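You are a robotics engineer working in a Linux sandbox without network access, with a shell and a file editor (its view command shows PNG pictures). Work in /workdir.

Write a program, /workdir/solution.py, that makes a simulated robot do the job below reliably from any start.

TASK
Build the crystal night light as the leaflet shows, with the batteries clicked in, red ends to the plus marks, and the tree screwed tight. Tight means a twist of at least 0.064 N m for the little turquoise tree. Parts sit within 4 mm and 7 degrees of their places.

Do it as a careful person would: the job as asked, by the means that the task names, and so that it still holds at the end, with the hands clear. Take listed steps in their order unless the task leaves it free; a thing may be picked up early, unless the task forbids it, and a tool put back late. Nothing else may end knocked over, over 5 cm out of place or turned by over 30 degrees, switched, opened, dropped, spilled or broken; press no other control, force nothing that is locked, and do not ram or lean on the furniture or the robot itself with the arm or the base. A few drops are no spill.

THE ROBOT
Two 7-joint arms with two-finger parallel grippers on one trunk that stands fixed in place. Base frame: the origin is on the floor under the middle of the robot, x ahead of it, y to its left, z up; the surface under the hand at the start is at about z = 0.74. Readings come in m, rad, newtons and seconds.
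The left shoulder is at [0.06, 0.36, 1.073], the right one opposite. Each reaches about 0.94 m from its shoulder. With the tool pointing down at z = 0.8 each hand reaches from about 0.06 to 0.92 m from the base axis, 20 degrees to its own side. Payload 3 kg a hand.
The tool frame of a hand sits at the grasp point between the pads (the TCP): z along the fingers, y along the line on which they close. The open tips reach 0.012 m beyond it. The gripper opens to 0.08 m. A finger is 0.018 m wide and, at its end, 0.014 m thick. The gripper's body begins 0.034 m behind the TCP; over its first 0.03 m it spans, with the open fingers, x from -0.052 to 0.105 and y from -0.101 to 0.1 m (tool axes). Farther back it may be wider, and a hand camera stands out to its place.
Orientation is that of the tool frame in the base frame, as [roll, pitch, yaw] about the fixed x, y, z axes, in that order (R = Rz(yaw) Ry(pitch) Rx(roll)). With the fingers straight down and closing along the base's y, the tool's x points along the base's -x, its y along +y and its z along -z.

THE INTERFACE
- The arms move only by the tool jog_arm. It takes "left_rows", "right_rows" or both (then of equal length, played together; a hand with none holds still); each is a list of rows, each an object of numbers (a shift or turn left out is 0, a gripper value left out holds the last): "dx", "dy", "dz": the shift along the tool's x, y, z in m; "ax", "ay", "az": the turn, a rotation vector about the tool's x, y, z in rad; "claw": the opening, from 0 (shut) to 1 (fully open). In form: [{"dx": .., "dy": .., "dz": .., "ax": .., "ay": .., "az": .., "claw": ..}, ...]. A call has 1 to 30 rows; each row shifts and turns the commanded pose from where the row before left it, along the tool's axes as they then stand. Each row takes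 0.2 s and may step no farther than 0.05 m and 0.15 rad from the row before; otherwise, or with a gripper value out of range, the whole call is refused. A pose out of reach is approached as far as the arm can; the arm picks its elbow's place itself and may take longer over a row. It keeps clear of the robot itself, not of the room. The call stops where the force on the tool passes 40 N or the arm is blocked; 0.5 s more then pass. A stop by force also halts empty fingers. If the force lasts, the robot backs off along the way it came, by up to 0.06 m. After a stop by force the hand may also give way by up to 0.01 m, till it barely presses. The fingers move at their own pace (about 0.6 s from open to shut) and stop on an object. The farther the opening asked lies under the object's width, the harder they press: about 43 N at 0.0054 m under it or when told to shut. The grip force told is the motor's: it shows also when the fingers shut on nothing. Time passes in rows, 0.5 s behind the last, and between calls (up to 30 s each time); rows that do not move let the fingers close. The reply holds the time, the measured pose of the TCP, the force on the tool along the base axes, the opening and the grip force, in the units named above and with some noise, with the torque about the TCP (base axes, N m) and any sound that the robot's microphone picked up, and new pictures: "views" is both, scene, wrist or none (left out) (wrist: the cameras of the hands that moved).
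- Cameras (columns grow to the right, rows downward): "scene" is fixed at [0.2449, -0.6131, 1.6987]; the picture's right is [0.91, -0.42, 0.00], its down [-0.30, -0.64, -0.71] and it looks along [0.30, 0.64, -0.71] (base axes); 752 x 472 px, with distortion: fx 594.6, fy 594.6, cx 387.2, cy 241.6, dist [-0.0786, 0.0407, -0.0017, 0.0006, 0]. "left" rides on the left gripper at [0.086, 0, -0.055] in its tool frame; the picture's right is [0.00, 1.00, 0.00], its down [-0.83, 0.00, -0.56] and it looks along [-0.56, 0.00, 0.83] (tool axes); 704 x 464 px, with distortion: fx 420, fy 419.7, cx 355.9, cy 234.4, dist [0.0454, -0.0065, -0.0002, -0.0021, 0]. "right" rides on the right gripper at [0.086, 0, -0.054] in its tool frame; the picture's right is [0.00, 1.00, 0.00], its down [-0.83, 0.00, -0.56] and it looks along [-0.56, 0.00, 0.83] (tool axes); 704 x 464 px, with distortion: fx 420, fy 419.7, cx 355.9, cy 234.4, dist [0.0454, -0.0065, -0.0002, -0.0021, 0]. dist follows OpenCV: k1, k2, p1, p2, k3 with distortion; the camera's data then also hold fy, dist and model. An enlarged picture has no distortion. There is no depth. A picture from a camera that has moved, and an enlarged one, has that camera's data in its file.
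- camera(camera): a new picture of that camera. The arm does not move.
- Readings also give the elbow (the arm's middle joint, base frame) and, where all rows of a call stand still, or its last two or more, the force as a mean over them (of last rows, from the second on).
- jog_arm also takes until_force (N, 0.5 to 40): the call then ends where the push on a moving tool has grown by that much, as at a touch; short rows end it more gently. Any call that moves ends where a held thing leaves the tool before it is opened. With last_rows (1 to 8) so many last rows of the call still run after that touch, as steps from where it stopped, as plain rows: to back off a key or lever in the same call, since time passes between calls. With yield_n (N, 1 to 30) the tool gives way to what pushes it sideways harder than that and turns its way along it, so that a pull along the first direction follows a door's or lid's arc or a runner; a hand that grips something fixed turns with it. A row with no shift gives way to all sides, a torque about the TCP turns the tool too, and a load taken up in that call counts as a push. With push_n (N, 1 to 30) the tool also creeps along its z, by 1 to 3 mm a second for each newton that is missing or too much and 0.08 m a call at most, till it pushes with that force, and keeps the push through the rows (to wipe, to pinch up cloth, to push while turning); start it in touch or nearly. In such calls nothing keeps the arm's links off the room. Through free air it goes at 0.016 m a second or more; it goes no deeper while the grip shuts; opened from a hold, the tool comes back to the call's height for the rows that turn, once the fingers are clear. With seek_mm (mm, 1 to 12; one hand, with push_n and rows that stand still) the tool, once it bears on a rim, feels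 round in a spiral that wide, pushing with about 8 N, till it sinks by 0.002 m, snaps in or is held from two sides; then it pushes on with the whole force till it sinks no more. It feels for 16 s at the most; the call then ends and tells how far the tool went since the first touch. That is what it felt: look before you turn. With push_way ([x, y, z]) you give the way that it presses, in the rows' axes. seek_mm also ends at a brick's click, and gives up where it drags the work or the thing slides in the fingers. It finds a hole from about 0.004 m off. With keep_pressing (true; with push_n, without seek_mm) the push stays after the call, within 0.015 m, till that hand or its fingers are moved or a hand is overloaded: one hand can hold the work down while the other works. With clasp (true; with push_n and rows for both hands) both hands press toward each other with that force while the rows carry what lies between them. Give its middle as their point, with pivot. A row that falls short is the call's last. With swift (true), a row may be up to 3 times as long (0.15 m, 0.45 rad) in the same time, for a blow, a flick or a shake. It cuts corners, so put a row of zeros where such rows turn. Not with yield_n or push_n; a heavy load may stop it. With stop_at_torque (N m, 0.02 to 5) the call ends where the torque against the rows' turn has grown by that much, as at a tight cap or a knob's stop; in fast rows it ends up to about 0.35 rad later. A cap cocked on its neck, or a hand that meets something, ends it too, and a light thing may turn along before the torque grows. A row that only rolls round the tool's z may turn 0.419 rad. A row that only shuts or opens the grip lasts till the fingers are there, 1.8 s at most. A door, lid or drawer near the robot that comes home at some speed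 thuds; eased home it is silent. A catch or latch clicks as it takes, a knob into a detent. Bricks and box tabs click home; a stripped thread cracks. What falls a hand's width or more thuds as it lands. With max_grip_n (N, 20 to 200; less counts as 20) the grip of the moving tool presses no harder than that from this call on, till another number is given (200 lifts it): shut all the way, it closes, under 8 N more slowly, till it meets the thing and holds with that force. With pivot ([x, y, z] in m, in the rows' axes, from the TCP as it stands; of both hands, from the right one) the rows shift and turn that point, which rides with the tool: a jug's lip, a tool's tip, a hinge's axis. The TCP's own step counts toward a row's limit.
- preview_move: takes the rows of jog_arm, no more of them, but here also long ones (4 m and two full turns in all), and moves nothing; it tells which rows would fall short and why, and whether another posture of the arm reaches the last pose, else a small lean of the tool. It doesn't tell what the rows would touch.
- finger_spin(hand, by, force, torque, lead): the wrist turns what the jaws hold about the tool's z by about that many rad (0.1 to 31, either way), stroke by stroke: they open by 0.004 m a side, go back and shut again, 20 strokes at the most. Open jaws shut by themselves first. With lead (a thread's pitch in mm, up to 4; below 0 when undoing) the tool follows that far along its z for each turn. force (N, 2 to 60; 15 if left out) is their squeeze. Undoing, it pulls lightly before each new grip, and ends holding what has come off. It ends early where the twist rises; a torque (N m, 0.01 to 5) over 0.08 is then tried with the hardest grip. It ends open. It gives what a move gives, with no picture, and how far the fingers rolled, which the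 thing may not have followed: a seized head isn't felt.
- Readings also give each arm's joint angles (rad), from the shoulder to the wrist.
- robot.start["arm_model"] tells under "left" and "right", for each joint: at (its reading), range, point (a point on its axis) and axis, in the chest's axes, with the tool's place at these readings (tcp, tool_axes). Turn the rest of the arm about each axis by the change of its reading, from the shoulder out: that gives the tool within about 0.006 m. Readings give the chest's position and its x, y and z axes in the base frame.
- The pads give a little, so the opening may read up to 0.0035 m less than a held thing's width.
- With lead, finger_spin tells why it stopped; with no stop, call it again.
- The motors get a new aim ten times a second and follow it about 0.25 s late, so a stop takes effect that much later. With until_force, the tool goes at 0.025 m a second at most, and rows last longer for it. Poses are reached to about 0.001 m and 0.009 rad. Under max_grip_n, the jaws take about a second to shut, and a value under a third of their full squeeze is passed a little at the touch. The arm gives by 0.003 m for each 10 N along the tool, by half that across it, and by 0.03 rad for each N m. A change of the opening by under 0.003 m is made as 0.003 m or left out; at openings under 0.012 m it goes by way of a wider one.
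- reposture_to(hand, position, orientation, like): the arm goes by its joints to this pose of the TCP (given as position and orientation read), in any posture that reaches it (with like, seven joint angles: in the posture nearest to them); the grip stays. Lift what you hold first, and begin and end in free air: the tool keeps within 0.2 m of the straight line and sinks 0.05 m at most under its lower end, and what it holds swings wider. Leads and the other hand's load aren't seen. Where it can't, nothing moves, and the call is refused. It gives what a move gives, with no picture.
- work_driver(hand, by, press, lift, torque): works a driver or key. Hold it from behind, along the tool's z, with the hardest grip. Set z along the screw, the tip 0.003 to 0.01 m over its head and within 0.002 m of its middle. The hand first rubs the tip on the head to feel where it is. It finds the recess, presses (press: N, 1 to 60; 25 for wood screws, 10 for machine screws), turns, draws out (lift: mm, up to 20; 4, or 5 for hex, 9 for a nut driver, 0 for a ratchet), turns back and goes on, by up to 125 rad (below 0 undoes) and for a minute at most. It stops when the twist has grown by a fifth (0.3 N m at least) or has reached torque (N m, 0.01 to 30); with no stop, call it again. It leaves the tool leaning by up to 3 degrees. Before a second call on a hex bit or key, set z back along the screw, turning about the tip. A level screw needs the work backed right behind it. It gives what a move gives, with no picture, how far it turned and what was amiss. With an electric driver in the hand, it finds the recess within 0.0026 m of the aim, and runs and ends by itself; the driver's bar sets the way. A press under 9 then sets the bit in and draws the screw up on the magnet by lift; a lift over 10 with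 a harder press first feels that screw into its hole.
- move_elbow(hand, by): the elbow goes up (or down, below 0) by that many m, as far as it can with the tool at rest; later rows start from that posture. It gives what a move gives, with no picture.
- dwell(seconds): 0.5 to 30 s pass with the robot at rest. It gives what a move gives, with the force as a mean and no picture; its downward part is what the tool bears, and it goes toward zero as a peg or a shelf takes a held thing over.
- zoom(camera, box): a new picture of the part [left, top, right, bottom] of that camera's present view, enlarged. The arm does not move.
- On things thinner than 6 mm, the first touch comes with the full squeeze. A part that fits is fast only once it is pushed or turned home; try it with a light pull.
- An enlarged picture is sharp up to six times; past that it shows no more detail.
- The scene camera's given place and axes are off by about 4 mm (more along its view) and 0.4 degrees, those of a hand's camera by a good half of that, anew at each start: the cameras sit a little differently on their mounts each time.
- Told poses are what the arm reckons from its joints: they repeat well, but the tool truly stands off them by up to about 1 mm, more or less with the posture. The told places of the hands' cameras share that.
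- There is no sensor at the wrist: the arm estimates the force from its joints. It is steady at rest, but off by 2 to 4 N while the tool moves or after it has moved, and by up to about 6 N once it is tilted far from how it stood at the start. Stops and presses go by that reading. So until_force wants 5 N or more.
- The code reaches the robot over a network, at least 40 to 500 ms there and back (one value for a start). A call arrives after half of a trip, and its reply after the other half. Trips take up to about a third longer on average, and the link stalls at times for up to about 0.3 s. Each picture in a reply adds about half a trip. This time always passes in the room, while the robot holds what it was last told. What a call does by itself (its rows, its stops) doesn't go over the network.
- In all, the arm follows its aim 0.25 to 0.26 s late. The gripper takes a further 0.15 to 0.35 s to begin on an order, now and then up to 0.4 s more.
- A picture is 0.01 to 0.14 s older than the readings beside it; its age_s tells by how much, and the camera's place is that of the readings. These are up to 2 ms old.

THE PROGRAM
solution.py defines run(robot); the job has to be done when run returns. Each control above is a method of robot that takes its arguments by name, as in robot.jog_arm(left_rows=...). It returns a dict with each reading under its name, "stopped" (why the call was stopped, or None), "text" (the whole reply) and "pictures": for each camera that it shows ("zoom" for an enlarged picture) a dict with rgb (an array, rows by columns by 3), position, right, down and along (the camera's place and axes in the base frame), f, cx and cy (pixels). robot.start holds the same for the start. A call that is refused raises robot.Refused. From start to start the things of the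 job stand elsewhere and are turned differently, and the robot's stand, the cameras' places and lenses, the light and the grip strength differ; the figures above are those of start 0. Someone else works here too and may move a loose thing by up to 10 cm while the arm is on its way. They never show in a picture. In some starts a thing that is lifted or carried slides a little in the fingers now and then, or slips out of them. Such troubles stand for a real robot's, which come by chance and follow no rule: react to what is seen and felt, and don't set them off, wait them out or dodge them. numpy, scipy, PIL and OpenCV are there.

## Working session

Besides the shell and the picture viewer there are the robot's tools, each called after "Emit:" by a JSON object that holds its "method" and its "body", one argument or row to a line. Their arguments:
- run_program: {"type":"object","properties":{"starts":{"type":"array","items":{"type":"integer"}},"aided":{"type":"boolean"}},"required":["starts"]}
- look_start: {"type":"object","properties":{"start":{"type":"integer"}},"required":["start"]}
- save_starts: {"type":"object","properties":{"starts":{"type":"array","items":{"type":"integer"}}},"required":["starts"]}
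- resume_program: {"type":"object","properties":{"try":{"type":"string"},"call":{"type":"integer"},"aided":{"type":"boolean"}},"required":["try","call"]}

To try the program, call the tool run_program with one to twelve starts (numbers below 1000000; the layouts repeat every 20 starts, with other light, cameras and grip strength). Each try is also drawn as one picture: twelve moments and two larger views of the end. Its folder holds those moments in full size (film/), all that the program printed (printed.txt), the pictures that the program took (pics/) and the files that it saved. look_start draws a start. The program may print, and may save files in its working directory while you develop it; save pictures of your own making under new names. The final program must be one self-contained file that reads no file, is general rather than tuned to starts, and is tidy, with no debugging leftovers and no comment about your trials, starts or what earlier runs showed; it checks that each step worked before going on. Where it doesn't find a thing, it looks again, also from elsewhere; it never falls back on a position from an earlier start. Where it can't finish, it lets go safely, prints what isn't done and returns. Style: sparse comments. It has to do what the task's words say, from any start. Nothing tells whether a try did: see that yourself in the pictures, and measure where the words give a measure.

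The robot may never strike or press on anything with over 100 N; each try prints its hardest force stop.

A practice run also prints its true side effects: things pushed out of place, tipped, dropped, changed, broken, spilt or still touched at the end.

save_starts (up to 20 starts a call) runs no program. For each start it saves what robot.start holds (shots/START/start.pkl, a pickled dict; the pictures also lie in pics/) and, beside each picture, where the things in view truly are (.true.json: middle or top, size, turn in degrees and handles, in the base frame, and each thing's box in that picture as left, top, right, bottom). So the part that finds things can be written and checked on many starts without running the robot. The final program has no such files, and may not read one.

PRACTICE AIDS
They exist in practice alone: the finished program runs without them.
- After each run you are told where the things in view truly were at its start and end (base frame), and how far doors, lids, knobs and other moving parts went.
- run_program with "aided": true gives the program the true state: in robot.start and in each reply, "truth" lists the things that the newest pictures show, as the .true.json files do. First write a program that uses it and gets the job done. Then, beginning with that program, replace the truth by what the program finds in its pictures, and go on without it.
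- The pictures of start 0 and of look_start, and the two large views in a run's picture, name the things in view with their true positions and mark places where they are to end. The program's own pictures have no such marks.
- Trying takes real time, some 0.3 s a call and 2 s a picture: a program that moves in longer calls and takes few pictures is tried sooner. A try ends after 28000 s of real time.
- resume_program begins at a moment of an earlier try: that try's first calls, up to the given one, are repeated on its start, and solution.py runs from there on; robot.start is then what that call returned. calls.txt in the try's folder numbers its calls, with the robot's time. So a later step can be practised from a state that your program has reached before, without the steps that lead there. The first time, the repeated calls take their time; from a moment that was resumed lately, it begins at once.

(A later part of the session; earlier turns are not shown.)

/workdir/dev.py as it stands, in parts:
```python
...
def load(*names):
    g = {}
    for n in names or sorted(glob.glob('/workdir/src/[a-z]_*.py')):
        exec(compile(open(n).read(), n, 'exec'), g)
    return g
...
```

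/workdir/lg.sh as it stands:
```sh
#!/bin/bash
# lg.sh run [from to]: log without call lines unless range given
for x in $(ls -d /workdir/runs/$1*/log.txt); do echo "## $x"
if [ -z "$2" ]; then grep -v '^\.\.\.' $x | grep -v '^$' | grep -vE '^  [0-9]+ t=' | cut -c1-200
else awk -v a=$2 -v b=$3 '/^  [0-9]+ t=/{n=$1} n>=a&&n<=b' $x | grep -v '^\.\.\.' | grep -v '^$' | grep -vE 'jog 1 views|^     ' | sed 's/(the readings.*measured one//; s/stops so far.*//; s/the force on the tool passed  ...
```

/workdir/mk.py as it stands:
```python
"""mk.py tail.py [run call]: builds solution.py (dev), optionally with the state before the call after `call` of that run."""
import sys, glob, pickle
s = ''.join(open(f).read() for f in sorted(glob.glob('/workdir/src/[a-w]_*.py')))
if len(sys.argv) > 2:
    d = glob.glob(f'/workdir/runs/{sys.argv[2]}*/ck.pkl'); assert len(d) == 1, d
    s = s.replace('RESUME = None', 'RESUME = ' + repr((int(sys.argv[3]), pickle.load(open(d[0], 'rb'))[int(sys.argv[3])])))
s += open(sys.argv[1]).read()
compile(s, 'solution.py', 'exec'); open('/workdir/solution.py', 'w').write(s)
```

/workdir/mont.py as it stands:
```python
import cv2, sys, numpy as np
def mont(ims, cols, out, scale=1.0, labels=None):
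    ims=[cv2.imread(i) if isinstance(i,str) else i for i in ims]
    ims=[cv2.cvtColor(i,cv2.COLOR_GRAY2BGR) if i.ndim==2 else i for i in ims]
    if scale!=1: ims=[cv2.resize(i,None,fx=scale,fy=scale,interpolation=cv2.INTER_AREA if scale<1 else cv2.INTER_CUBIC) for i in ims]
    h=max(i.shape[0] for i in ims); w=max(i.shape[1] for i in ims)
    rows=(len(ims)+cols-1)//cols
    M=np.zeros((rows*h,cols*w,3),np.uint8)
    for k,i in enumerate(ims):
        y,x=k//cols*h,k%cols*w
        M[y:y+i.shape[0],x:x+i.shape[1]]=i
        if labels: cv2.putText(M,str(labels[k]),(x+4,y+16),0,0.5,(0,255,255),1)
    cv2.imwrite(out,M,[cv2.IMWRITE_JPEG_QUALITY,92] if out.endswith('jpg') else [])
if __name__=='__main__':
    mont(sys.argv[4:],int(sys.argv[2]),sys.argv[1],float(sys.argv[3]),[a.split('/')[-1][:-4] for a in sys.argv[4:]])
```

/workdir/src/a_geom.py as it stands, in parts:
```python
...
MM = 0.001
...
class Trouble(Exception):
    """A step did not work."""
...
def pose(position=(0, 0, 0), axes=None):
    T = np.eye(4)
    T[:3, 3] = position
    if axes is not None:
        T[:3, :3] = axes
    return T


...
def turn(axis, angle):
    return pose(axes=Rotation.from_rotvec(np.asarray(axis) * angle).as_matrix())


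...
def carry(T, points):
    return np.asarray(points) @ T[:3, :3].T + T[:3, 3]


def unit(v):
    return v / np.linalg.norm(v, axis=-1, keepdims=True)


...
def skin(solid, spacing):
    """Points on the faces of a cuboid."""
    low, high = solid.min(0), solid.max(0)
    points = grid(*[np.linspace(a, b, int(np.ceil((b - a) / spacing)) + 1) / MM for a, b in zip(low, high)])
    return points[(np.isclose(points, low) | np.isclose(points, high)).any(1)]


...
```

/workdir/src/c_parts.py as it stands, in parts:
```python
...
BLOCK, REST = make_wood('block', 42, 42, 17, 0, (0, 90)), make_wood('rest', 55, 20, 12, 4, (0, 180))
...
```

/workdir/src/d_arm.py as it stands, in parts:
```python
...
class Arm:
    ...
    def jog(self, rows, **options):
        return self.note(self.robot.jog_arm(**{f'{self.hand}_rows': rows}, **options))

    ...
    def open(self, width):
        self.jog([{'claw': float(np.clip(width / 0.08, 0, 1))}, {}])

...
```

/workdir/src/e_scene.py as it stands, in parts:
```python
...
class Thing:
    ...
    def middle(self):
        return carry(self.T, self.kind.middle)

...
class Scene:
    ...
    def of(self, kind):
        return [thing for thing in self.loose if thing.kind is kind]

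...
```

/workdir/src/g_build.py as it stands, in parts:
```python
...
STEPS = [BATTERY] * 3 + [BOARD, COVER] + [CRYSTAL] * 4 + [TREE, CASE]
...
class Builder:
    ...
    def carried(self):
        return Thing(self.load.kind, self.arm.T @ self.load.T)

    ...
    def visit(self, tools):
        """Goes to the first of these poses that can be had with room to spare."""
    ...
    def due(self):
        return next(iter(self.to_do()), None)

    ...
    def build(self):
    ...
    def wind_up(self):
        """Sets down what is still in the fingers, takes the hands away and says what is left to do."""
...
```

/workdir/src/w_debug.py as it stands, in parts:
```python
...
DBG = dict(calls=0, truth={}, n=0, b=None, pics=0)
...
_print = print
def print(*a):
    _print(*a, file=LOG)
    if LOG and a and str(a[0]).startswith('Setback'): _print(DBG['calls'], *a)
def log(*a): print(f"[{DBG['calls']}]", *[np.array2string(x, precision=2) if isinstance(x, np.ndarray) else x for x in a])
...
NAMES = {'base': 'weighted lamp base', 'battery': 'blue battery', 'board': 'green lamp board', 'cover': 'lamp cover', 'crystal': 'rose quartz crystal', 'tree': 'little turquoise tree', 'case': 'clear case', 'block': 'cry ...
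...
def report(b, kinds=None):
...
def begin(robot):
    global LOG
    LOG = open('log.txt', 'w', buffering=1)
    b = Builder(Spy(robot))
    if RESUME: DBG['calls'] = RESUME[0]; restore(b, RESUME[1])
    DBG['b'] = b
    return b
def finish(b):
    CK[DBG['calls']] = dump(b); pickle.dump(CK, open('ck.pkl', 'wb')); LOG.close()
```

Emit:
{"method": "resume_program", "body": {
  "try": "034_start66",
  "call": 411
}}

```text
start 66: the program ran to its end; ended at 1219 s after 250 calls; force stops 0; side effects: none; picture: runs/035_start66/film.png
truly, at the start (base frame, m): weighted lamp base middle [0.47, 0.161, 0.764], turned 118.0 degrees; green lamp board middle [0.304, 0.365, 0.746], turned 163.0 degrees; lamp cover middle [0.446, 0.402, 0.775], turned -168.0 degrees; rose quartz crystal middle [0.251, 0.073, 0.759], turned -144.0 degrees; rose quartz crystal middle [0.287, 0.252, 0.759], turned -90.0 degrees; rose quartz crystal middle [0.427, -0.09, 0.759], turned 46.0 degrees; rose quartz crystal middle [0.548, 0.012, 0.747], turned -14.0 degrees; clear case middle [0.668, 0.43, 0.822], turned 84.0 degrees; blue battery middle [0.241, -0.092, 0.747], turned -85.0 degrees; blue battery middle [0.498, -0.098, 0.747], turned 69.0 degrees; blue battery middle [0.279, 0.361, 0.749], turned 86.0 degrees; little turquoise tree middle [0.325, 0.151, 0.761], turned 101.0 degrees; green sign middle [0.531, -0.265, 0.779], turned -90.0 degrees; stand shelf middle [0.462, -0.265, 0.758], turned -90.0 degrees; shelf rest middle [0.411, -0.265, 0.754], turned -90.0 degrees; stand shelf middle [0.384, -0.265, 0.758], turned -90.0 degrees
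truly, at the end (base frame, m): weighted lamp base middle [0.469, 0.161, 0.764], turned 118.0 degrees; lamp cover middle [0.469, 0.16, 0.793], turned 119.0 degrees; rose quartz crystal middle [0.457, 0.115, 0.818], turned -122.0 degrees; rose quartz crystal middle [0.425, 0.173, 0.818], turned -63.0 degrees; rose quartz crystal middle [0.514, 0.147, 0.818], turned 59.0 degrees; rose quartz crystal middle [0.483, 0.204, 0.818], turned 112.0 degrees; clear case middle [0.47, 0.16, 0.84], turned 29.0 degrees; little turquoise tree middle [0.469, 0.16, 0.855], turned -40.0 degrees; stepped side middle [0.433, -0.651, 0.85], turned -90.0 degrees; stepped side middle [0.433, -0.699, 0.85], turned -90.0 degrees; walnut stand base middle [0.433, -0.5, 0.749], turned -90.0 degrees; leaflet middle [0.72, -0.43, 0.873], turned -90.0 degrees; slotted block middle [0.434, -0.675, 0.75], turned -90.0 degrees; leaflet middle [0.718, 0.114, 0.873], turned -76.0 degrees; green sign middle [0.531, -0.265, 0.779], turned -90.0 degrees; stand shelf middle [0.462, -0.265, 0.758], turned -90.0 degrees
451 Setback: the tree is not where it was
506 Setback: the arm was stopped: stopped (left hand): the held thing left the tool; the commanded pose is now the measured one
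```

```bash
cd /workdir; python sm.py 035 | cut -c1-200; grep fallen runs/035*/log.txt
```

```text
## 035_start66
424 tree c3.7 l24 w25
430 tree c3.8 l32 w25 insp0.58 insp0.34
Setback: the tree is not where it was
464 tree c5.3 l32 w50
493 tree c0.7 l0 w50 dq0.47@506
Setback: the arm was stopped: stopped (left hand): the held thing left the tool; the commanded pose is now the
519 tree c2.8 l18 w50 load0.67/0.9/1 load0.72/2.4/9 E63/108@539
546 tree c5.3 l28 w50
575 tree c1.7 l0 w50 h2.1 h2.1 E145/138@599 E72/168@600 E94/129@601 rolled18.7T S0.75/0.6
630 case c1.0 l0 w23 load0.95/5.2/0 car0.53 h0.1 h0.1 S0.9/0.5
[661] END due None
[420] fallen tree 0.60 [397.  -6. 778.] L138
```

```bash
cd /workdir; W=200 ./lg.sh 035_start66 420 465 | grep -v 'rep L0' | cut -c1-150 | head -50; ls runs/035_start66/ov_4[2-5]*
```

```text
## /workdir/runs/035_start66/log.txt
  420 t=697.1 jog L1 views=wrist p=[ 410.   294.7 1137. ] F=[ 0.3 -1.7 -0.5] w=0.0 g=14    
[420] fallen tree 0.60 [397.  -6. 778.] L138
  422 t=707.1 jog L1 views=wrist p=[ 460.9  194.8 1150.8] F=[-1.3 -0.5 -2. ] w=0.0 g=15    
[422] glance False res 0.28/2
  424 t=709.9 jog L1 views=wrist p=[496.7 160.1 961.9] F=[-0.3 -1.7  0.1] w=0.0 g=15    
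[424] carrier 0.93 [-0.16  0.3   0.    0.    0.   -0.11]
[424] upright [0.75 0.47 0.38 0.06 0.33 0.44 0.15] [ 0.06 -0.1  -0.    1.37  0.49  0.63]
[424] upright [0.75 0.7  0.14 0.05 0.28 0.05 0.36] [ 0.18 -0.13 -0.01  1.25  0.44  0.37]
[424] upright [0.76 0.11 0.11 0.14 0.14 0.14 0.1 ] [-0.3  -0.04  0.05  1.43  1.85  1.51]
[424] upright [0.75 0.16 0.7  0.17 0.09 0.15 0.33] [ 0.1  -0.12 -0.02  1.8   0.69 -3.93]
[424] == take tree 3.7 [397.2   -6.35 777.57] lean 24 0.0254 0.0414
  429 t=723.1 jog L2  p=[392.6  -4.1 860. ] F=[ 0.3 -0.9 -2. ] w=41.8 g=0    
  430 t=723.9 jog L1 views=wrist p=[392.6  -4.1 860. ] F=[ 0.5 -0.9 -2. ] w=41.8 g=0    
[430] inspect tree True [0.6] [ 1.34 -0.53  1.58  0.93  2.23 -1.09]
[430] == take tree 3.8 [398.54  -6.88 779.15] lean 32 0.0254 0.0414
  432 t=727.7 jog L2  p=[399.   -7.  861.1] F=[ 0.   0.3 -1.6] w=41.8 g=0    
  433 t=728.5 jog L1 views=wrist p=[399.   -7.  861.1] F=[-0.1  0.2 -1.6] w=41.8 g=0    
[433] inspect tree True [0.58] [-0.1  -0.07 -0.31  0.04  0.08 -0.27]
  434 t=730.5 jog L6  p=[391.3  -3.6 829.9] F=[ 0.2 -1.3 -1. ] w=41.8 g=0    
  435 t=731.3 jog L1 views=wrist p=[391.4  -3.7 830.2] F=[ 0.3 -1.2 -1. ] w=41.8 g=0    
[435] inspect tree True [0.66] [-0.45  0.71 -0.47 -2.08 -4.82  0.34]
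  436 t=733.2 jog L5 until=9 p=[384.5  -0.2 817.5] F=[-0.6 -0.7 -1. ] w=41.8 g=0    
  437 t=735.2 jog L7 until=9 p=[381.3   0.3 801.8] F=[-0.1 -1.1 -1.6] w=41.8 g=0    
  438 t=736.8 jog L3 max_g=28 p=[381.3   0.3 801.9] F=[-0.2 -1.5 -1.5] w=25.2 g=28    
  439 t=738.1 jog L4  p=[381.5   0.5 817.2] F=[ 0.1 -1.3 -1.7] w=25.2 g=28    
  440 t=739.1 jog L2  p=[381.9   0.9 841.5] F=[-0.9 -1.8 -2.1] w=25.2 g=28    
  441 t=739.9 jog L1 views=wrist p=[382.    0.8 841.5] F=[-1.1 -1.6 -1.9] w=25.2 g=28    
[441] load tree 0.75 [ 0.42 -0.06 -0.74  0.01 -0.64 -0.36] 
  445 t=748.0 jog L1 views=wrist p=[303.2 107.7 801. ] F=[-0.1  0.  -1.7] w=25.2 g=27    
[445] load tree 0.78 [ 0.38 -0.06 -0.87  0.02 -0.64 -0.35] 
  446 t=749.4 jog L3 until=12 p=[303.4 107.9 786.1] F=[ 1.3  0.1 -0.3] w=25.2 g=28    
  447 t=755.4 jog L28 until=6 p=[303.3 107.2 756. ] F=[-0.5  0.2 -0.2] w=25.2 g=28   row 27: touch 
  448 t=756.8 jog L2  p=[303.3 107.2 756. ] F=[-0.8  0.5 -0.4] w=37.2 g=0    
  449 t=758.6 jog L6  p=[302.5 101.2 775.7] F=[ 1.4  0.7 -0.4] w=37.2 g=0    
  450 t=759.8 jog L3  p=[303.8  89.6 813.4] F=[ 0.6  0.7 -2.6] w=37.2 g=0    
  451 t=760.6 jog L1 views=wrist p=[303.7  89.6 813.2] F=[ 0.7  0.7 -2.6] w=37.2 g=0    
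[451] inspect tree False [0.34] [-5.56 -1.89 -0.    0.    0.    3.11]
Setback: the tree is not where it was
  454 t=764.9 jog L1 views=wrist p=[ 457.8 -115.  1069.1] F=[ 0.1 -2.5 -0.6] w=37.2 g=0    
  456 t=767.8 jog L1 views=wrist p=[ 597.8  -55.  1069.1] F=[ 0.3 -2.  -0.3] w=37.2 g=0    
  458 t=772.3 jog L1 views=wrist p=[ 637.2  265.1 1074.6] F=[-0.7 -1.6 -0.9] w=37.2 g=0    
  460 t=775.0 jog L1 views=wrist p=[ 457.6  225.3 1069.4] F=[-0.1 -0.9 -1.1] w=37.2 g=0    
  462 t=779.1 jog L1 views=wrist p=[ 461.1  195.2 1151.4] F=[ 0.  -1.6 -1.2] w=37.2 g=0    
[462] glance False
  464 t=781.6 jog L1 views=wrist p=[497.1 160.  962.1] F=[-0.7 -1.6 -0.1] w=37.2 g=0    
[464] carrier 0.95 [-0.25  0.15  0.    0.    0.    0.06]
[464] upright [0.75 0.75 0.75 0.05 0.29 0.33 0.32] [ 0.02 -0.13 -0.    1.27  0.45  1.29]
[464] upright [0.7  0.7  0.19 0.05 0.   0.   0.32] [ 0.12 -0.09  0.    1.37  0.52 -0.54]
[464] upright [0.77 0.11 0.11 0.14 0.1  0.09 0.1 ] [-0.27 -0.06  0.04  1.28  1.62  2.54]
runs/035_start66/ov_422_0.jpg
runs/035_start66/ov_424_1.jpg
runs/035_start66/ov_430_2.jpg
runs/035_start66/ov_433_3.jpg
runs/035_start66/ov_441_4.jpg
runs/035_start66/ov_445_5.jpg
runs/035_start66/ov_451_6.jpg
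```

```bash
cd /workdir; cat > tmp/x_drop.py <<'EOF'

DROP = KINDLIST
MOST_SETBACKS, MOST_MOVES = 24, 80
def run(robot):
    b = begin(robot)
    rng = np.random.default_rng(int(abs(robot.start['right_position'][0]) * 1e4) + SEED)
    todo = [k for k in DROP if rng.random() < ODDS]
    take = b.take
    def take_and_drop(plan):
        take(plan)
        kind = b.load.kind
        if kind not in todo or kind is not b.due(): return
        s = b.scene
        for _ in range(30):
            o = [s.carrier, s.carrier] + s.of(BLOCK) + s.of(REST)
            o = o[rng.integers(len(o))]
            P = carry(o.T, o.kind.skin); P = P[P[:, 2] < s.table + 0.012]
            d = np.linalg.norm((P - o.middle)[:, :2], axis=1)
            p = P[rng.choice(np.flatnonzero(d > np.percentile(d, 60)))]
            p = p + unit((p - o.middle) * (1, 1, 0)) * rng.uniform(-0.1, 0.6) * np.ptp(kind.skin[:, 0])
            t = b.carried(); T = turn(Z, rng.normal(0, 0.3)) @ pose(-t.middle) @ b.arm.T
            if b.visit([pose((p[0], p[1], t.middle[2] + h)) @ T for h in np.arange(0.0, 0.16, 0.02)]): break
        else: return
        todo.remove(kind)
        log('== DROP', kind.name, 'over', o.kind.name, b.carried().middle / MM)
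        b.arm.open(0.08); b.load = None
        b.arm.jog([{}] * 3, views='scene')
        log('== TRUTH', *[f"{np.round(np.array(x['centre']) / MM)} L{x['tilt']}" for x in DBG['truth'] if x['name'] == NAMES[kind.name]])
        raise Trouble(f'dropped the {kind.name}')
    b.take = take_and_drop
    try:
        b.build()
        b.wind_up()
        log('END due', b.due() and b.due().name); report(b, [k.name for k in STEPS] + ['base'])
    except Exception:
        print(traceback.format_exc()); _print(traceback.format_exc()[-500:])
    finish(b)
EOF
cat > drop.sh <<'EOF'
#!/bin/bash
# drop.sh seed odds 'kinds'
cd /workdir; sed "s/KINDLIST/[$3]/; s/SEED/$1/; s/ODDS/$2/" tmp/x_drop.py > tmp/x_drop_.py; python mk.py tmp/x_drop_.py $4 $5
EOF
chmod +x drop.sh; ./drop.sh 1 0.7 'BATTERY,BOARD,COVER,CRYSTAL,TREE,CASE'; cat sm.py
```

```text
"""sm.py run: compact summary"""
import sys,glob,re
for f in sorted(glob.glob(f'/workdir/runs/{sys.argv[1]}*/log.txt')):
    print('##',f.split('/')[-2]); out=''
    for l in open(f):
        l=l.rstrip()
        if m:=re.match(r'\[(\d+)\] == take (\w+) ([\d.]+) .* lean (\d+) ([\d.]+)',l): out+=f'\n{m[1]} {m[2]} c{m[3]} l{m[4]} w{float(m[5])*1000:.0f}'
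        elif m:=re.match(r'\[\d+\] height \[(.*)\]',l): out+=f' h{float(m[1].split()[2]):.1f}'
        elif m:=re.match(r'\[\d+\] rolled (\S+) (.*)',l): out+=f' rolled{float(m[1]):.1f}'+('T' if 'rose to the torque' in m[2] else '['+m[2][:120]+']')
        elif m:=re.match(r'\[\d+\] top (\S+)',l): out+=f' top{float(m[1]):.1f}'
        elif m:=re.match(r'\[\d+\] (seated|load) \w+ (\S+) \[(.*?)\]',l):
            v=[float(x) for x in m[3].split()]; d=sum(x*x for x in v[:3])**.5; a=sum(x*x for x in v[3:])**.5
            if m[1]=='seated': out+=f' S{m[2]}/{d:.1f}'
            elif float(m[2])<0.7 or d>2.5 or a>3: out+=f' load{m[2]}/{d:.1f}/{a:.0f}'
        elif m:=re.match(r'\[\d+\] carrier (\S+)',l):
            if float(m[1])<0.55: out+=f' car{m[1]}'
        elif m:=re.match(r'\[\d+\] inspect \w+ (\w+) \[(.*?)\]',l):
            s=max(map(float,m[2].split()))
            if s<0.6: out+=f' insp{s}'
        elif 'calibration' in l: out+='\n'+re.sub(r' +',' ',l)
        elif 'glance True' in l: out+='\n'+l
        elif 'REFUSED' in l: out+=' R'
        elif l.startswith('Setback') or 'Error' in l or ' END ' in l: out+='\n'+l[:110]
        elif re.match(r'  \d+ t=',l):
            if m:=re.search(r'WALL=(\S+)',l): out+=f' W{m[1]}' if int(m[1])<8 else ''
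            if (m:=re.search(r'dq=(\S+)',l)) and float(m[1])>0.4: out+=f' dq{m[1]}@{l.split()[0]}'
            if (m:=re.search(r'ELBOW=(\S+) room=(\S+)',l)) and int(m[1])>60: out+=f' E{m[1]}/{m[2]}@{l.split()[0]}'
            if 'leant' in l: out+=f' LEANT@{l.split()[0]}'
            if 'seek_' in l: out+=' seek'
            if m:=re.search(r'limit at (\d+) N',l): out+=f' !!{m[1]}N@{l.split()[0]}'
            if m:=re.search(r'heard: (.*?)( stops| fingers|$)',l): out+=f' <{m[1]}>'
    print(out.strip())
```

Emit:
{"method": "run_program", "body": {
  "starts": [0,1,3,4],
  "aided": true
}}

```text
start 0: the program ran to its end; ended at 1575 s after 743 calls; force stops 0; side effects: none; picture: runs/036_start0/film.png
truly, at the start (base frame, m): weighted lamp base middle [0.592, 0.222, 0.764], turned 4.0 degrees; green lamp board middle [0.465, 0.427, 0.746], turned -149.0 degrees; lamp cover middle [0.618, 0.423, 0.775], turned -103.0 degrees; rose quartz crystal middle [0.413, 0.329, 0.759], turned 55.0 degrees; rose quartz crystal middle [0.393, 0.228, 0.759], turned -120.0 degrees; rose quartz crystal middle [0.734, 0.161, 0.759], turned -49.0 degrees; rose quartz crystal middle [0.572, -0.062, 0.759], turned 94.0 degrees; clear case middle [0.794, 0.472, 0.822], turned -51.0 degrees; blue battery middle [0.456, 0.142, 0.747], turned -29.0 degrees; blue battery middle [0.709, 0.01, 0.747], turned -71.0 degrees; blue battery middle [0.589, -0.025, 0.747], turned 12.0 degrees; little turquoise tree middle [0.464, 0.268, 0.761], turned -2.0 degrees; crystal block middle [0.606, 0.05, 0.748], turned -90.0 degrees; battery rest middle [0.476, 0.075, 0.748], turned -90.0 degrees; stand shelf middle [0.534, -0.215, 0.758], turned -90.0 degrees; stand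 shelf middle [0.456, -0.215, 0.758], turned -90.0 degrees
truly, at the end (base frame, m): weighted lamp base middle [0.593, 0.221, 0.764], turned 4.0 degrees; green lamp board middle [0.594, 0.222, 0.788], turned 4.0 degrees; lamp cover middle [0.528, 0.225, 0.8], turned -89.0 degrees; rose quartz crystal middle [0.413, 0.329, 0.759], turned 55.0 degrees; rose quartz crystal middle [0.393, 0.228, 0.759], turned -120.0 degrees; rose quartz crystal middle [0.734, 0.161, 0.759], turned -49.0 degrees; rose quartz crystal middle [0.572, -0.062, 0.759], turned 94.0 degrees; clear case middle [0.794, 0.472, 0.822], turned -51.0 degrees; blue battery middle [0.595, 0.192, 0.772], turned 4.0 degrees; little turquoise tree middle [0.449, 0.276, 0.761], turned 46.0 degrees; stepped side middle [0.583, -0.601, 0.85], turned -90.0 degrees; stepped side middle [0.583, -0.649, 0.85], turned -90.0 degrees; walnut stand base middle [0.583, -0.45, 0.749], turned -90.0 degrees; orange carnelian tree middle [0.471, -0.715, 0.772], turned -90.0 degrees; slotted block middle [0.584, -0.625, 0.75], turned -90.0 degrees; purple amethyst tree middle [0.551, -0.715, 0.772], turned -90.0 degrees
176 Setback: dropped the cover
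196 Setback: the fingers did not get down to the cover
219 Setback: the fingers did not get down to the cover
242 Setback: the fingers did not get down to the cover
264 Setback: the fingers did not get down to the cover
287 Setback: the fingers did not get down to the cover
310 Setback: the fingers did not get down to the cover
332 Setback: the fingers did not get down to the cover
355 Setback: the fingers did not get down to the cover
378 Setback: the fingers did not get down to the cover
400 Setback: the fingers did not get down to the cover
423 Setback: the fingers did not get down to the cover
446 Setback: the fingers did not get down to the cover
468 Setback: the fingers did not get down to the cover
501 Setback: the fingers did not get down to the cover
534 Setback: the fingers did not get down to the cover
556 Setback: the fingers did not get down to the cover
579 Setback: the fingers did not get down to the cover
602 Setback: the fingers did not get down to the cover
624 Setback: the fingers did not get down to the cover
647 Setback: the fingers did not get down to the cover
670 Setback: the fingers did not get down to the cover
692 Setback: the fingers did not get down to the cover
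715 Setback: the fingers did not get down to the cover
738 Setback: the fingers did not get down to the cover

start 1: the program ran to its end; ended at 1503 s after 805 calls; force stops 0; side effects: lamp case is still touched; picture: runs/036_start1/film.png
truly, at the start (base frame, m): weighted lamp base middle [0.426, 0.199, 0.764], turned -91.0 degrees; green lamp board middle [0.308, 0.374, 0.746], turned -97.0 degrees; lamp cover middle [0.462, 0.439, 0.775], turned 13.0 degrees; rose quartz crystal middle [0.526, 0.123, 0.759], turned -154.0 degrees; rose quartz crystal middle [0.371, 0.002, 0.759], turned 45.0 degrees; rose quartz crystal middle [0.283, 0.141, 0.759], turned -109.0 degrees; rose quartz crystal middle [0.312, 0.198, 0.759], turned -174.0 degrees; clear case middle [0.619, 0.414, 0.822], turned -169.0 degrees; blue battery middle [0.375, -0.092, 0.747], turned -28.0 degrees; blue battery middle [0.5, -0.057, 0.747], turned 12.0 degrees; blue battery middle [0.243, 0.077, 0.747], turned 117.0 degrees; little turquoise tree middle [0.291, -0.029, 0.761], turned 119.0 degrees; crystal block middle [0.456, 0.05, 0.748], turned -90.0 degrees; green sign middle [0.531, -0.215, 0.779], turned -90.0 degrees; stand shelf middle [0.462, -0.215, 0.758], turned -90.0 degrees; shelf rest middle [0.411, -0.215, 0.754], turned -90.0 degrees
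truly, at the end (base frame, m): weighted lamp base middle [0.424, 0.2, 0.764], turned -91.0 degrees; lamp cover middle [0.424, 0.2, 0.793], turned 0.0 degrees; rose quartz crystal middle [0.458, 0.167, 0.818], turned -120.0 degrees; rose quartz crystal middle [0.391, 0.232, 0.818], turned -150.0 degrees; rose quartz crystal middle [0.457, 0.232, 0.818], turned -60.0 degrees; rose quartz crystal middle [0.392, 0.167, 0.818], turned -59.0 degrees; clear case middle [0.117, -0.022, 0.798], turned -148.0 degrees; little turquoise tree middle [0.424, 0.2, 0.855], turned 3.0 degrees; stepped side middle [0.433, -0.601, 0.85], turned -90.0 degrees; stepped side middle [0.433, -0.649, 0.85], turned -90.0 degrees; walnut stand base middle [0.433, -0.45, 0.749], turned -90.0 degrees; slotted block middle [0.434, -0.625, 0.75], turned -90.0 degrees; purple amethyst tree middle [0.401, -0.715, 0.772], turned -90.0 degrees; leaflet middle [0.72, -0.38, 0.873], turned -90.0 degrees; leaflet middle [0.736, 0.113, 0.873], turned -94.0 degrees; crystal block middle [0.456, 0.05, 0.748], turned -90.0 degrees
49 Setback: dropped the battery
167 Setback: dropped the board
222 Setback: dropped the cover
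276 Setback: dropped the crystal
452 Setback: dropped the tree
569 Setback: dropped the case
581 Setback: no case is seen
593 Setback: no case is seen
606 Setback: no case is seen
618 Setback: no case is seen
630 Setback: no case is seen
643 Setback: no case is seen
655 Setback: no case is seen
667 Setback: no case is seen
680 Setback: no case is seen
692 Setback: no case is seen
704 Setback: no case is seen
717 Setback: no case is seen
729 Setback: no case is seen
741 Setback: no case is seen
754 Setback: no case is seen
766 Setback: no case is seen
778 Setback: no case is seen
791 Setback: no case is seen
803 Setback: no case is seen

start 3: the program ran to its end; ended at 797 s after 398 calls; force stops 0; side effects: lamp board is still touched; picture: runs/036_start3/film.png
truly, at the start (base frame, m): weighted lamp base middle [0.378, 0.168, 0.764], turned 171.0 degrees; green lamp board middle [0.52, 0.217, 0.746], turned 89.0 degrees; lamp cover middle [0.481, 0.36, 0.775], turned 112.0 degrees; rose quartz crystal middle [0.429, -0.104, 0.759], turned -56.0 degrees; rose quartz crystal middle [0.468, -0.136, 0.759], turned 15.0 degrees; rose quartz crystal middle [0.564, 0.123, 0.759], turned -79.0 degrees; rose quartz crystal middle [0.592, -0.013, 0.759], turned -112.0 degrees; clear case middle [0.65, 0.417, 0.822], turned 41.0 degrees; blue battery middle [0.602, 0.062, 0.747], turned 62.0 degrees; blue battery middle [0.59, 0.225, 0.747], turned -18.0 degrees; blue battery middle [0.495, 0.106, 0.747], turned -80.0 degrees; little turquoise tree middle [0.314, -0.068, 0.761], turned 147.0 degrees; crystal block middle [0.506, 0.0, 0.748], turned -90.0 degrees; battery rest middle [0.376, 0.025, 0.748], turned -90.0 degrees; green sign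 middle [0.581, -0.265, 0.779], turned -90.0 degrees; stand shelf middle [0.512, -0.265, 0.758], turned -90.0 degrees
truly, at the end (base frame, m): weighted lamp base middle [0.378, 0.167, 0.764], turned 170.0 degrees; lamp cover middle [0.481, 0.36, 0.775], turned 112.0 degrees; rose quartz crystal middle [0.428, -0.105, 0.759], turned -55.0 degrees; rose quartz crystal middle [0.468, -0.136, 0.759], turned 16.0 degrees; rose quartz crystal middle [0.564, 0.123, 0.759], turned -79.0 degrees; rose quartz crystal middle [0.592, -0.013, 0.759], turned -112.0 degrees; clear case middle [0.65, 0.417, 0.822], turned 41.0 degrees; blue battery middle [0.383, 0.196, 0.771], turned 170.0 degrees; blue battery middle [0.378, 0.166, 0.771], turned 170.0 degrees; blue battery middle [0.373, 0.137, 0.772], turned 171.0 degrees; little turquoise tree middle [0.314, -0.068, 0.761], turned 147.0 degrees; stepped side middle [0.483, -0.651, 0.85], turned -90.0 degrees; stepped side middle [0.483, -0.699, 0.85], turned -90.0 degrees; walnut stand base middle [0.483, -0.5, 0.749], turned -90.0 degrees; slotted block middle [0.484, -0.675, 0.75], turned -90.0 degrees; purple amethyst tree middle [0.451, -0.765, 0.772], turned -90.0 degrees
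46 Setback: dropped the battery
165 Setback: dropped the board
176 Setback: no board is seen
186 Setback: no board is seen
196 Setback: no board is seen
206 Setback: no board is seen
216 Setback: no board is seen
226 Setback: no board is seen
236 Setback: no board is seen
246 Setback: no board is seen
256 Setback: no board is seen
266 Setback: no board is seen
276 Setback: no board is seen
286 Setback: no board is seen
296 Setback: no board is seen
306 Setback: no board is seen
316 Setback: no board is seen
326 Setback: no board is seen
336 Setback: no board is seen
346 Setback: no board is seen
356 Setback: no board is seen
366 Setback: no board is seen
376 Setback: no board is seen
386 Setback: no board is seen
396 Setback: no board is seen

start 4: the program ran to its end; ended at 734 s after 442 calls; force stops 0; side effects: lamp tree is still touched; picture: runs/036_start4/film.png
truly, at the start (base frame, m): weighted lamp base middle [0.439, 0.157, 0.764], turned -103.0 degrees; green lamp board middle [0.415, 0.458, 0.746], turned 80.0 degrees; lamp cover middle [0.606, 0.41, 0.775], turned -125.0 degrees; rose quartz crystal middle [0.383, 0.266, 0.759], turned 158.0 degrees; rose quartz crystal middle [0.607, -0.031, 0.759], turned 101.0 degrees; rose quartz crystal middle [0.481, 0.262, 0.759], turned -150.0 degrees; rose quartz crystal middle [0.572, -0.103, 0.759], turned 137.0 degrees; clear case middle [0.789, 0.385, 0.822], turned 40.0 degrees; blue battery middle [0.384, 0.336, 0.747], turned -121.0 degrees; blue battery middle [0.587, 0.103, 0.747], turned 65.0 degrees; blue battery middle [0.573, 0.16, 0.747], turned 175.0 degrees; little turquoise tree middle [0.462, -0.087, 0.761], turned 12.0 degrees; green sign middle [0.581,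 -0.265, 0.779], turned -90.0 degrees; leaflet middle [0.747, 0.063, 0.873], turned -93.0 degrees; crystal block middle [0.506, 0.0, 0.748], turned -90.0 degrees; stand shelf middle [0.512, -0.265, 0.758], turned -90.0 degrees
truly, at the end (base frame, m): weighted lamp base middle [0.439, 0.157, 0.764], turned -103.0 degrees; lamp cover middle [0.439, 0.156, 0.793], turned 167.0 degrees; rose quartz crystal middle [0.479, 0.181, 0.818], turned 108.0 degrees; rose quartz crystal middle [0.414, 0.196, 0.818], turned -13.0 degrees; rose quartz crystal middle [0.465, 0.116, 0.818], turned 167.0 degrees; clear case middle [0.789, 0.385, 0.822], turned 40.0 degrees; little turquoise tree middle [0.462, -0.086, 0.801], turned 11.0 degrees; crystal block middle [0.506, 0.0, 0.748], turned -90.0 degrees; battery rest middle [0.376, 0.025, 0.748], turned -90.0 degrees; stand shelf middle [0.434, -0.265, 0.758], turned -90.0 degrees; shelf rest middle [0.461, -0.265, 0.754], turned -90.0 degrees; stand shelf middle [0.512, -0.265, 0.758], turned -90.0 degrees; stand shelf middle [0.356, -0.265, 0.758], turned -90.0 degrees; green sign middle [0.581, -0.265, 0.779], turned -90.0 degrees; leaflet middle [0.747, 0.063, 0.873], turned -93.0 degrees; stepped side middle [0.483, -0.651, 0.85], turned -90.0 degrees
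45 Setback: dropped the battery
162 Setback: dropped the board
252 Setback: dropped the crystal
359 Setback: the hands cannot get at the crystal
44, in _quantile_ureduce_func
    result = _quantile(arr,
                       quantiles=q,
    ...<2 lines>...
                       out=out,
                       weights=wgt)
    slices_having_nans = np.isnan(arr[-1, ...])
                                  ~~~^^^^^^^^^
IndexError: index -1 is out of bounds for axis 0 with size 0
```

```bash
cd /workdir; grep -hE 'DROP|TRUTH|fallen' runs/036_start{0,1,3,4}/log.txt | cut -c1-120 | awk '!/fallen/ || !s[$3]++ || c[$3]++<2' | head -60; tail -32 runs/036_start4/log.txt | grep -A1 'solution.py\|<string>' | cut -c1-160
```

```text
[174] == DROP cover over base [543.96 227.77 854.6 ]
[176] == TRUTH [528. 227. 800.] L31
[185] fallen cover 0.61 [527. 225. 801.] L31
[208] fallen cover 0.79 [527. 225. 800.] L30
[231] fallen cover 0.71 [527. 226. 799.] L31
[704] fallen tree 0.70 [450. 274. 763.] L77
[15] fallen battery 0.77 [379. -89. 747.] L90 0.74 [503. -56. 743.] L93 0.32 [249.  78. 747.] L90
[47] == DROP battery over base [361.21 247.41 806.36]
[49] == TRUTH [375. -92. 747.] L98 [293. 249. 747.] L172 [243.  77. 747.] L0
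[165] == DROP board over rest [375.63  56.09 804.6 ]
[167] == TRUTH [375.  61. 763.] L1
[176] fallen board 0.66 [375.  60. 761.] L1
[220] == DROP cover over rest [438.05  62.12 814.85]
[222] == TRUTH [435.  63. 792.] L4
[274] == DROP crystal over block [415.01  72.66 799.01]
[276] == TRUTH [414.  73. 776.] L0 [345.  -9. 747.] L90 [283. 141. 759.] L0 [312. 198. 759.] L0
[450] == DROP tree over rest [400.3   76.69 840.36]
[452] == TRUTH [406.  60. 769.] L58
[461] fallen tree 0.64 [406.  60. 768.] L56
[567] == DROP case over rest [217.35  58.43 862.76]
[569] == TRUTH [117. -22. 798.] L90
[577] fallen case
[589] fallen case
[602] fallen case
[14] fallen tree 0.53 [312. -67. 765.] L75
[44] == DROP battery over block [521.04 -42.38 785.62]
[46] == TRUTH [602.  62. 747.] L98 [590. 225. 747.] L0 [ 451. -108.  747.] L0
[163] == DROP board over base [295.97 136.41 824.66]
[165] == TRUTH [ 80. 176.  54.] L173
[174] fallen board
[184] fallen board
[14] fallen crystal 0.70 [480. 258. 762.] L1 0.65 [381. 263. 761.] L0 0.64 [603. -35. 765.] L0 0.59 [ 570. -107.  759.] 
[43] == DROP battery over base [492.65 200.26 806.48]
[45] == TRUTH [384. 336. 747.] L100 [587. 103. 747.] L0 [506. 262. 747.] L72
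[160] == DROP board over base [474.67  40.24 805.26]
[162] == TRUTH [476.  40. 764.] L1
[250] == DROP crystal over block [459.93 -25.61 798.97]
[252] == TRUTH [383. 266. 759.] L0 [607. -31. 759.] L0 [428.  -7. 747.] L90 [ 572. -103.  759.] L0
[262] fallen crystal 0.79 [608. -32. 759.] L0 0.73 [ 572. -103.  759.] L0 0.72 [382. 265. 759.] L0 0.49 [434.  -7. 747.]
  File "solution.py", line 2005, in run
    b.build()
--
  File "solution.py", line 1850, in build
    self.take(plan)
--
  File "solution.py", line 1992, in take_and_drop
    p = P[rng.choice(np.flatnonzero(d > np.percentile(d, 60)))]
```

```bash
cd /workdir; ls runs/036_start0/film | head -20; for s in 0 1 3 4; do ls runs/036_start$s/pics/*scene.png | tail -1; done; python mont.py tmp/m.jpg 2 0.9 $(for s in 0 1 3 4; do ls runs/036_start$s/pics/*scene.png | tail -1; done)
```

```text
00_0s.png
01_52s.png
02_107s.png
03_152s.png
04_240s.png
05_358s.png
06_551s.png
07_726s.png
08_899s.png
09_1052s.png
10_1303s.png
11_1575s.png
runs/036_start0/pics/211_scene.png
runs/036_start1/pics/623_scene.png
runs/036_start3/pics/197_scene.png
runs/036_start4/pics/291_scene.png
```

View /workdir/tmp/m.jpg

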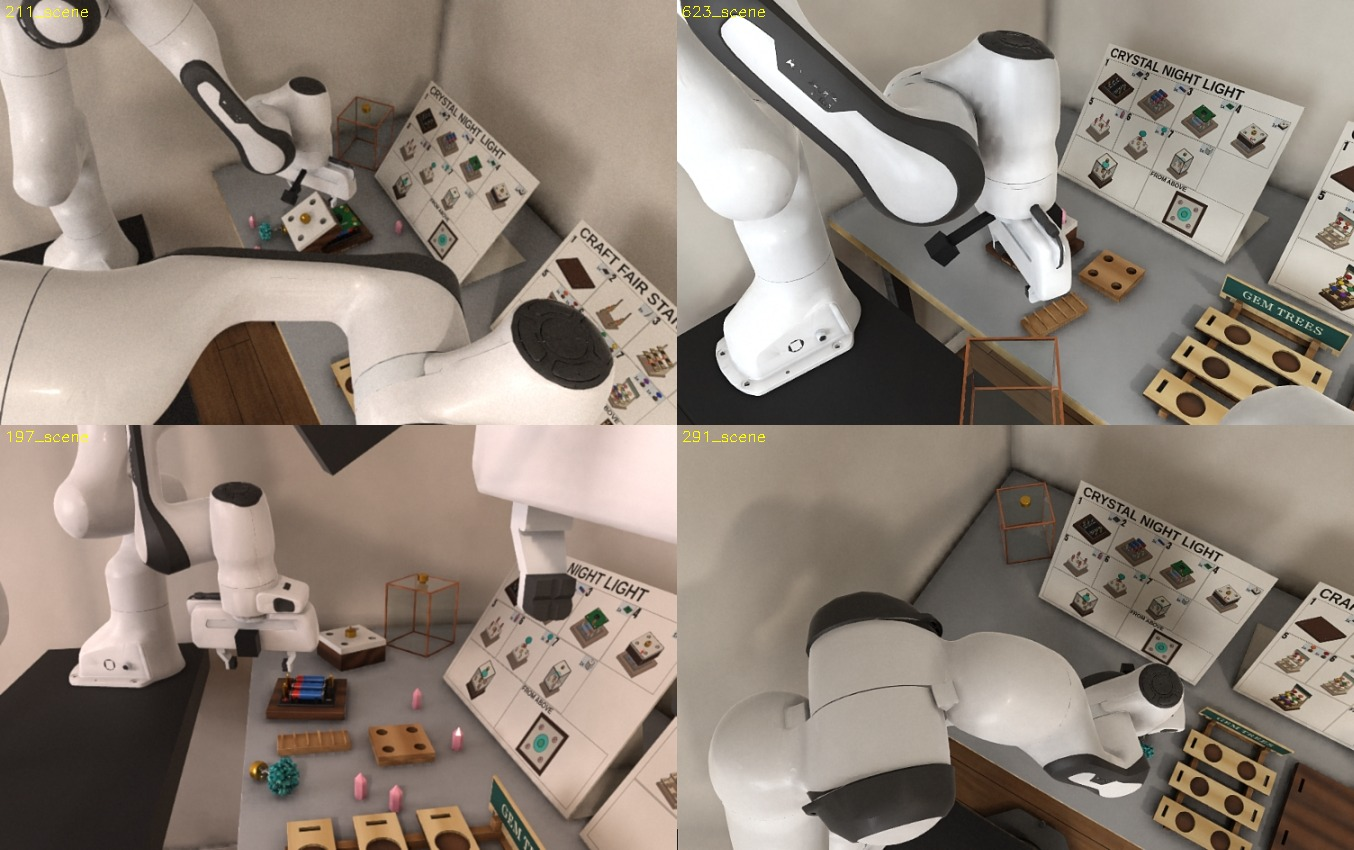

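```bash
cd /workdir; python sm.py 036_start4 | cut -c1-160 | tail -14; grep -n 'crystal m=' runs/036_start4/log.txt | tail -8 | cut -c1-130; grep 'fallen' runs/036_start4/log.txt | cut -c1-170; python sm.py 036_start1 | cut -c1-160 | head -36
```

```text
203 cover c1.1 l0 w24 car0.4 h-0.1 h-0.3 S0.98/0.8
230 crystal c1.1 l0 w14
235 crystal c1.0 l0 w14
Setback: dropped the crystal
264 crystal c1.4 l0 w14
269 crystal c1.4 l0 w14 h0.2 h-0.0 S0.88/1.1
295 crystal c1.7 l0 w14 h0.2 h0.1 S0.88/1.4
322 crystal c1.8 l0 w14
328 crystal c2.1 l0 w14 dq0.58@345 h0.0 h-0.1 S0.88/0.5
Setback: the hands cannot get at the crystal
369 crystal c10.3 l0 w37
397 crystal c10.1 l32 w16 h-0.1 h-0.5 S0.74/0.6
430 tree c4.1 l48 w50
IndexError: index -1 is out of bounds for axis 0 with size 0
442:     crystal m=0.79 [607.6 -31.7 758.8] yaw 72.0 lean 0.0 err [ 0.6 -0.7 -0.2] yaw 101.0 tilt 0
443:     crystal m=0.73 [ 572.4 -102.8  758.8] yaw 41.3 lean 0.0 err [ 0.4  0.2 -0.2] yaw 137.0 tilt 0
444:     crystal m=0.72 [382.3 265.1 758.8] yaw 13.4 lean 0.0 err [-0.7 -0.9 -0.2] yaw 158.0 tilt 0
445:     crystal m=0.49 [434.2  -6.8 746.9] yaw 91.1 lean 90.0 err [ 6.2  0.2 -0.1] yaw -86.0 tilt 90
606:     crystal m=0.75 [427.9  -7.  746.9] yaw -85.2 lean 90.0 err [-0.1 -0.  -0.1] yaw -86.0 tilt 90
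613:     crystal m=1.00 [464.  116.5 817.7] yaw 77.4 lean 0.0 err [-1.   0.5 -0.3] yaw 167.0 tilt 0
614:     crystal m=1.00 [478.4 180.9 817.7] yaw 77.4 lean 0.0 err [-0.6 -0.1 -0.3] yaw 108.0 tilt 0
615:     crystal m=1.00 [399.6 130.9 817.7] yaw -42.6 lean 0.0 err [-0.4 -0.1 -0.3] yaw 107.0 tilt 0
[14] fallen crystal 0.70 [480. 258. 762.] L1 0.65 [381. 263. 761.] L0 0.64 [603. -35. 765.] L0 0.59 [ 570. -107.  759.] L0
[54] fallen case
[262] fallen crystal 0.79 [608. -32. 759.] L0 0.73 [ 572. -103.  759.] L0 0.72 [382. 265. 759.] L0 0.49 [434.  -7. 747.] L90
## 036_start1
[30] calibration [-1.12 -0.56 -4.27 1.73 -1.62 0.61 0.29 -2.67 0. 0. 0. -5.26] [0.77 0.92 0.77 0.89]
32 battery c5.3 l20 w14
Setback: dropped the battery
61 battery c4.1 l10 w14 h5.5 <snap> h0.8 S0.89/0.3
93 battery c6.7 l0 w14 h3.0 <snap> h0.4 S0.91/1.4
121 battery c6.7 l0 w14 h4.2 <snap> h-0.1 S0.9/0.5
151 board c3.9 l20 w25
Setback: dropped the board dq0.52@173
178 board c1.2 l1 w17 load0.92/5.0/1 h0.1 h0.0 S0.94/0.6
205 cover c1.2 l0 w24
Setback: dropped the cover
233 cover c1.0 l0 w24 h0.2 h-0.0 S0.99/0.7
261 crystal c1.0 l0 w14
Setback: dropped the crystal
287 crystal c0.8 l1 w14 h0.0 h0.0 S0.85/0.7
314 crystal c2.1 l10 w14
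318 crystal c2.1 l10 w14 h0.9 h0.9 S0.86/1.1
345 crystal c3.4 l0 w14
350 crystal c3.4 l0 w14 h-0.2 h-0.2 S0.87/0.5
381 crystal c5.2 l0 w16
405 crystal c11.0 l24 w16 load0.58/0.6/1 E63/112@422 load0.54/0.2/2 h4.3 seek h3.3 E94/74@431 S0.54/1.7
437 tree c3.9 l40 w50 load0.78/1.9/4
Setback: dropped the tree dq0.59@458
465 tree c2.3 l12 w50
469 tree c2.3 l12 w50
498 tree c0.9 l0 w50 h4.1 h4.0 rolled18.8T S0.7/1.5
551 case c1.0 l0 w23
Setback: dropped the case
Setback: no case is seen
Setback: no case is seen
Setback: no case is seen
Setback: no case is seen
Setback: no case is seen
Setback: no case is seen
Setback: no case is seen
```

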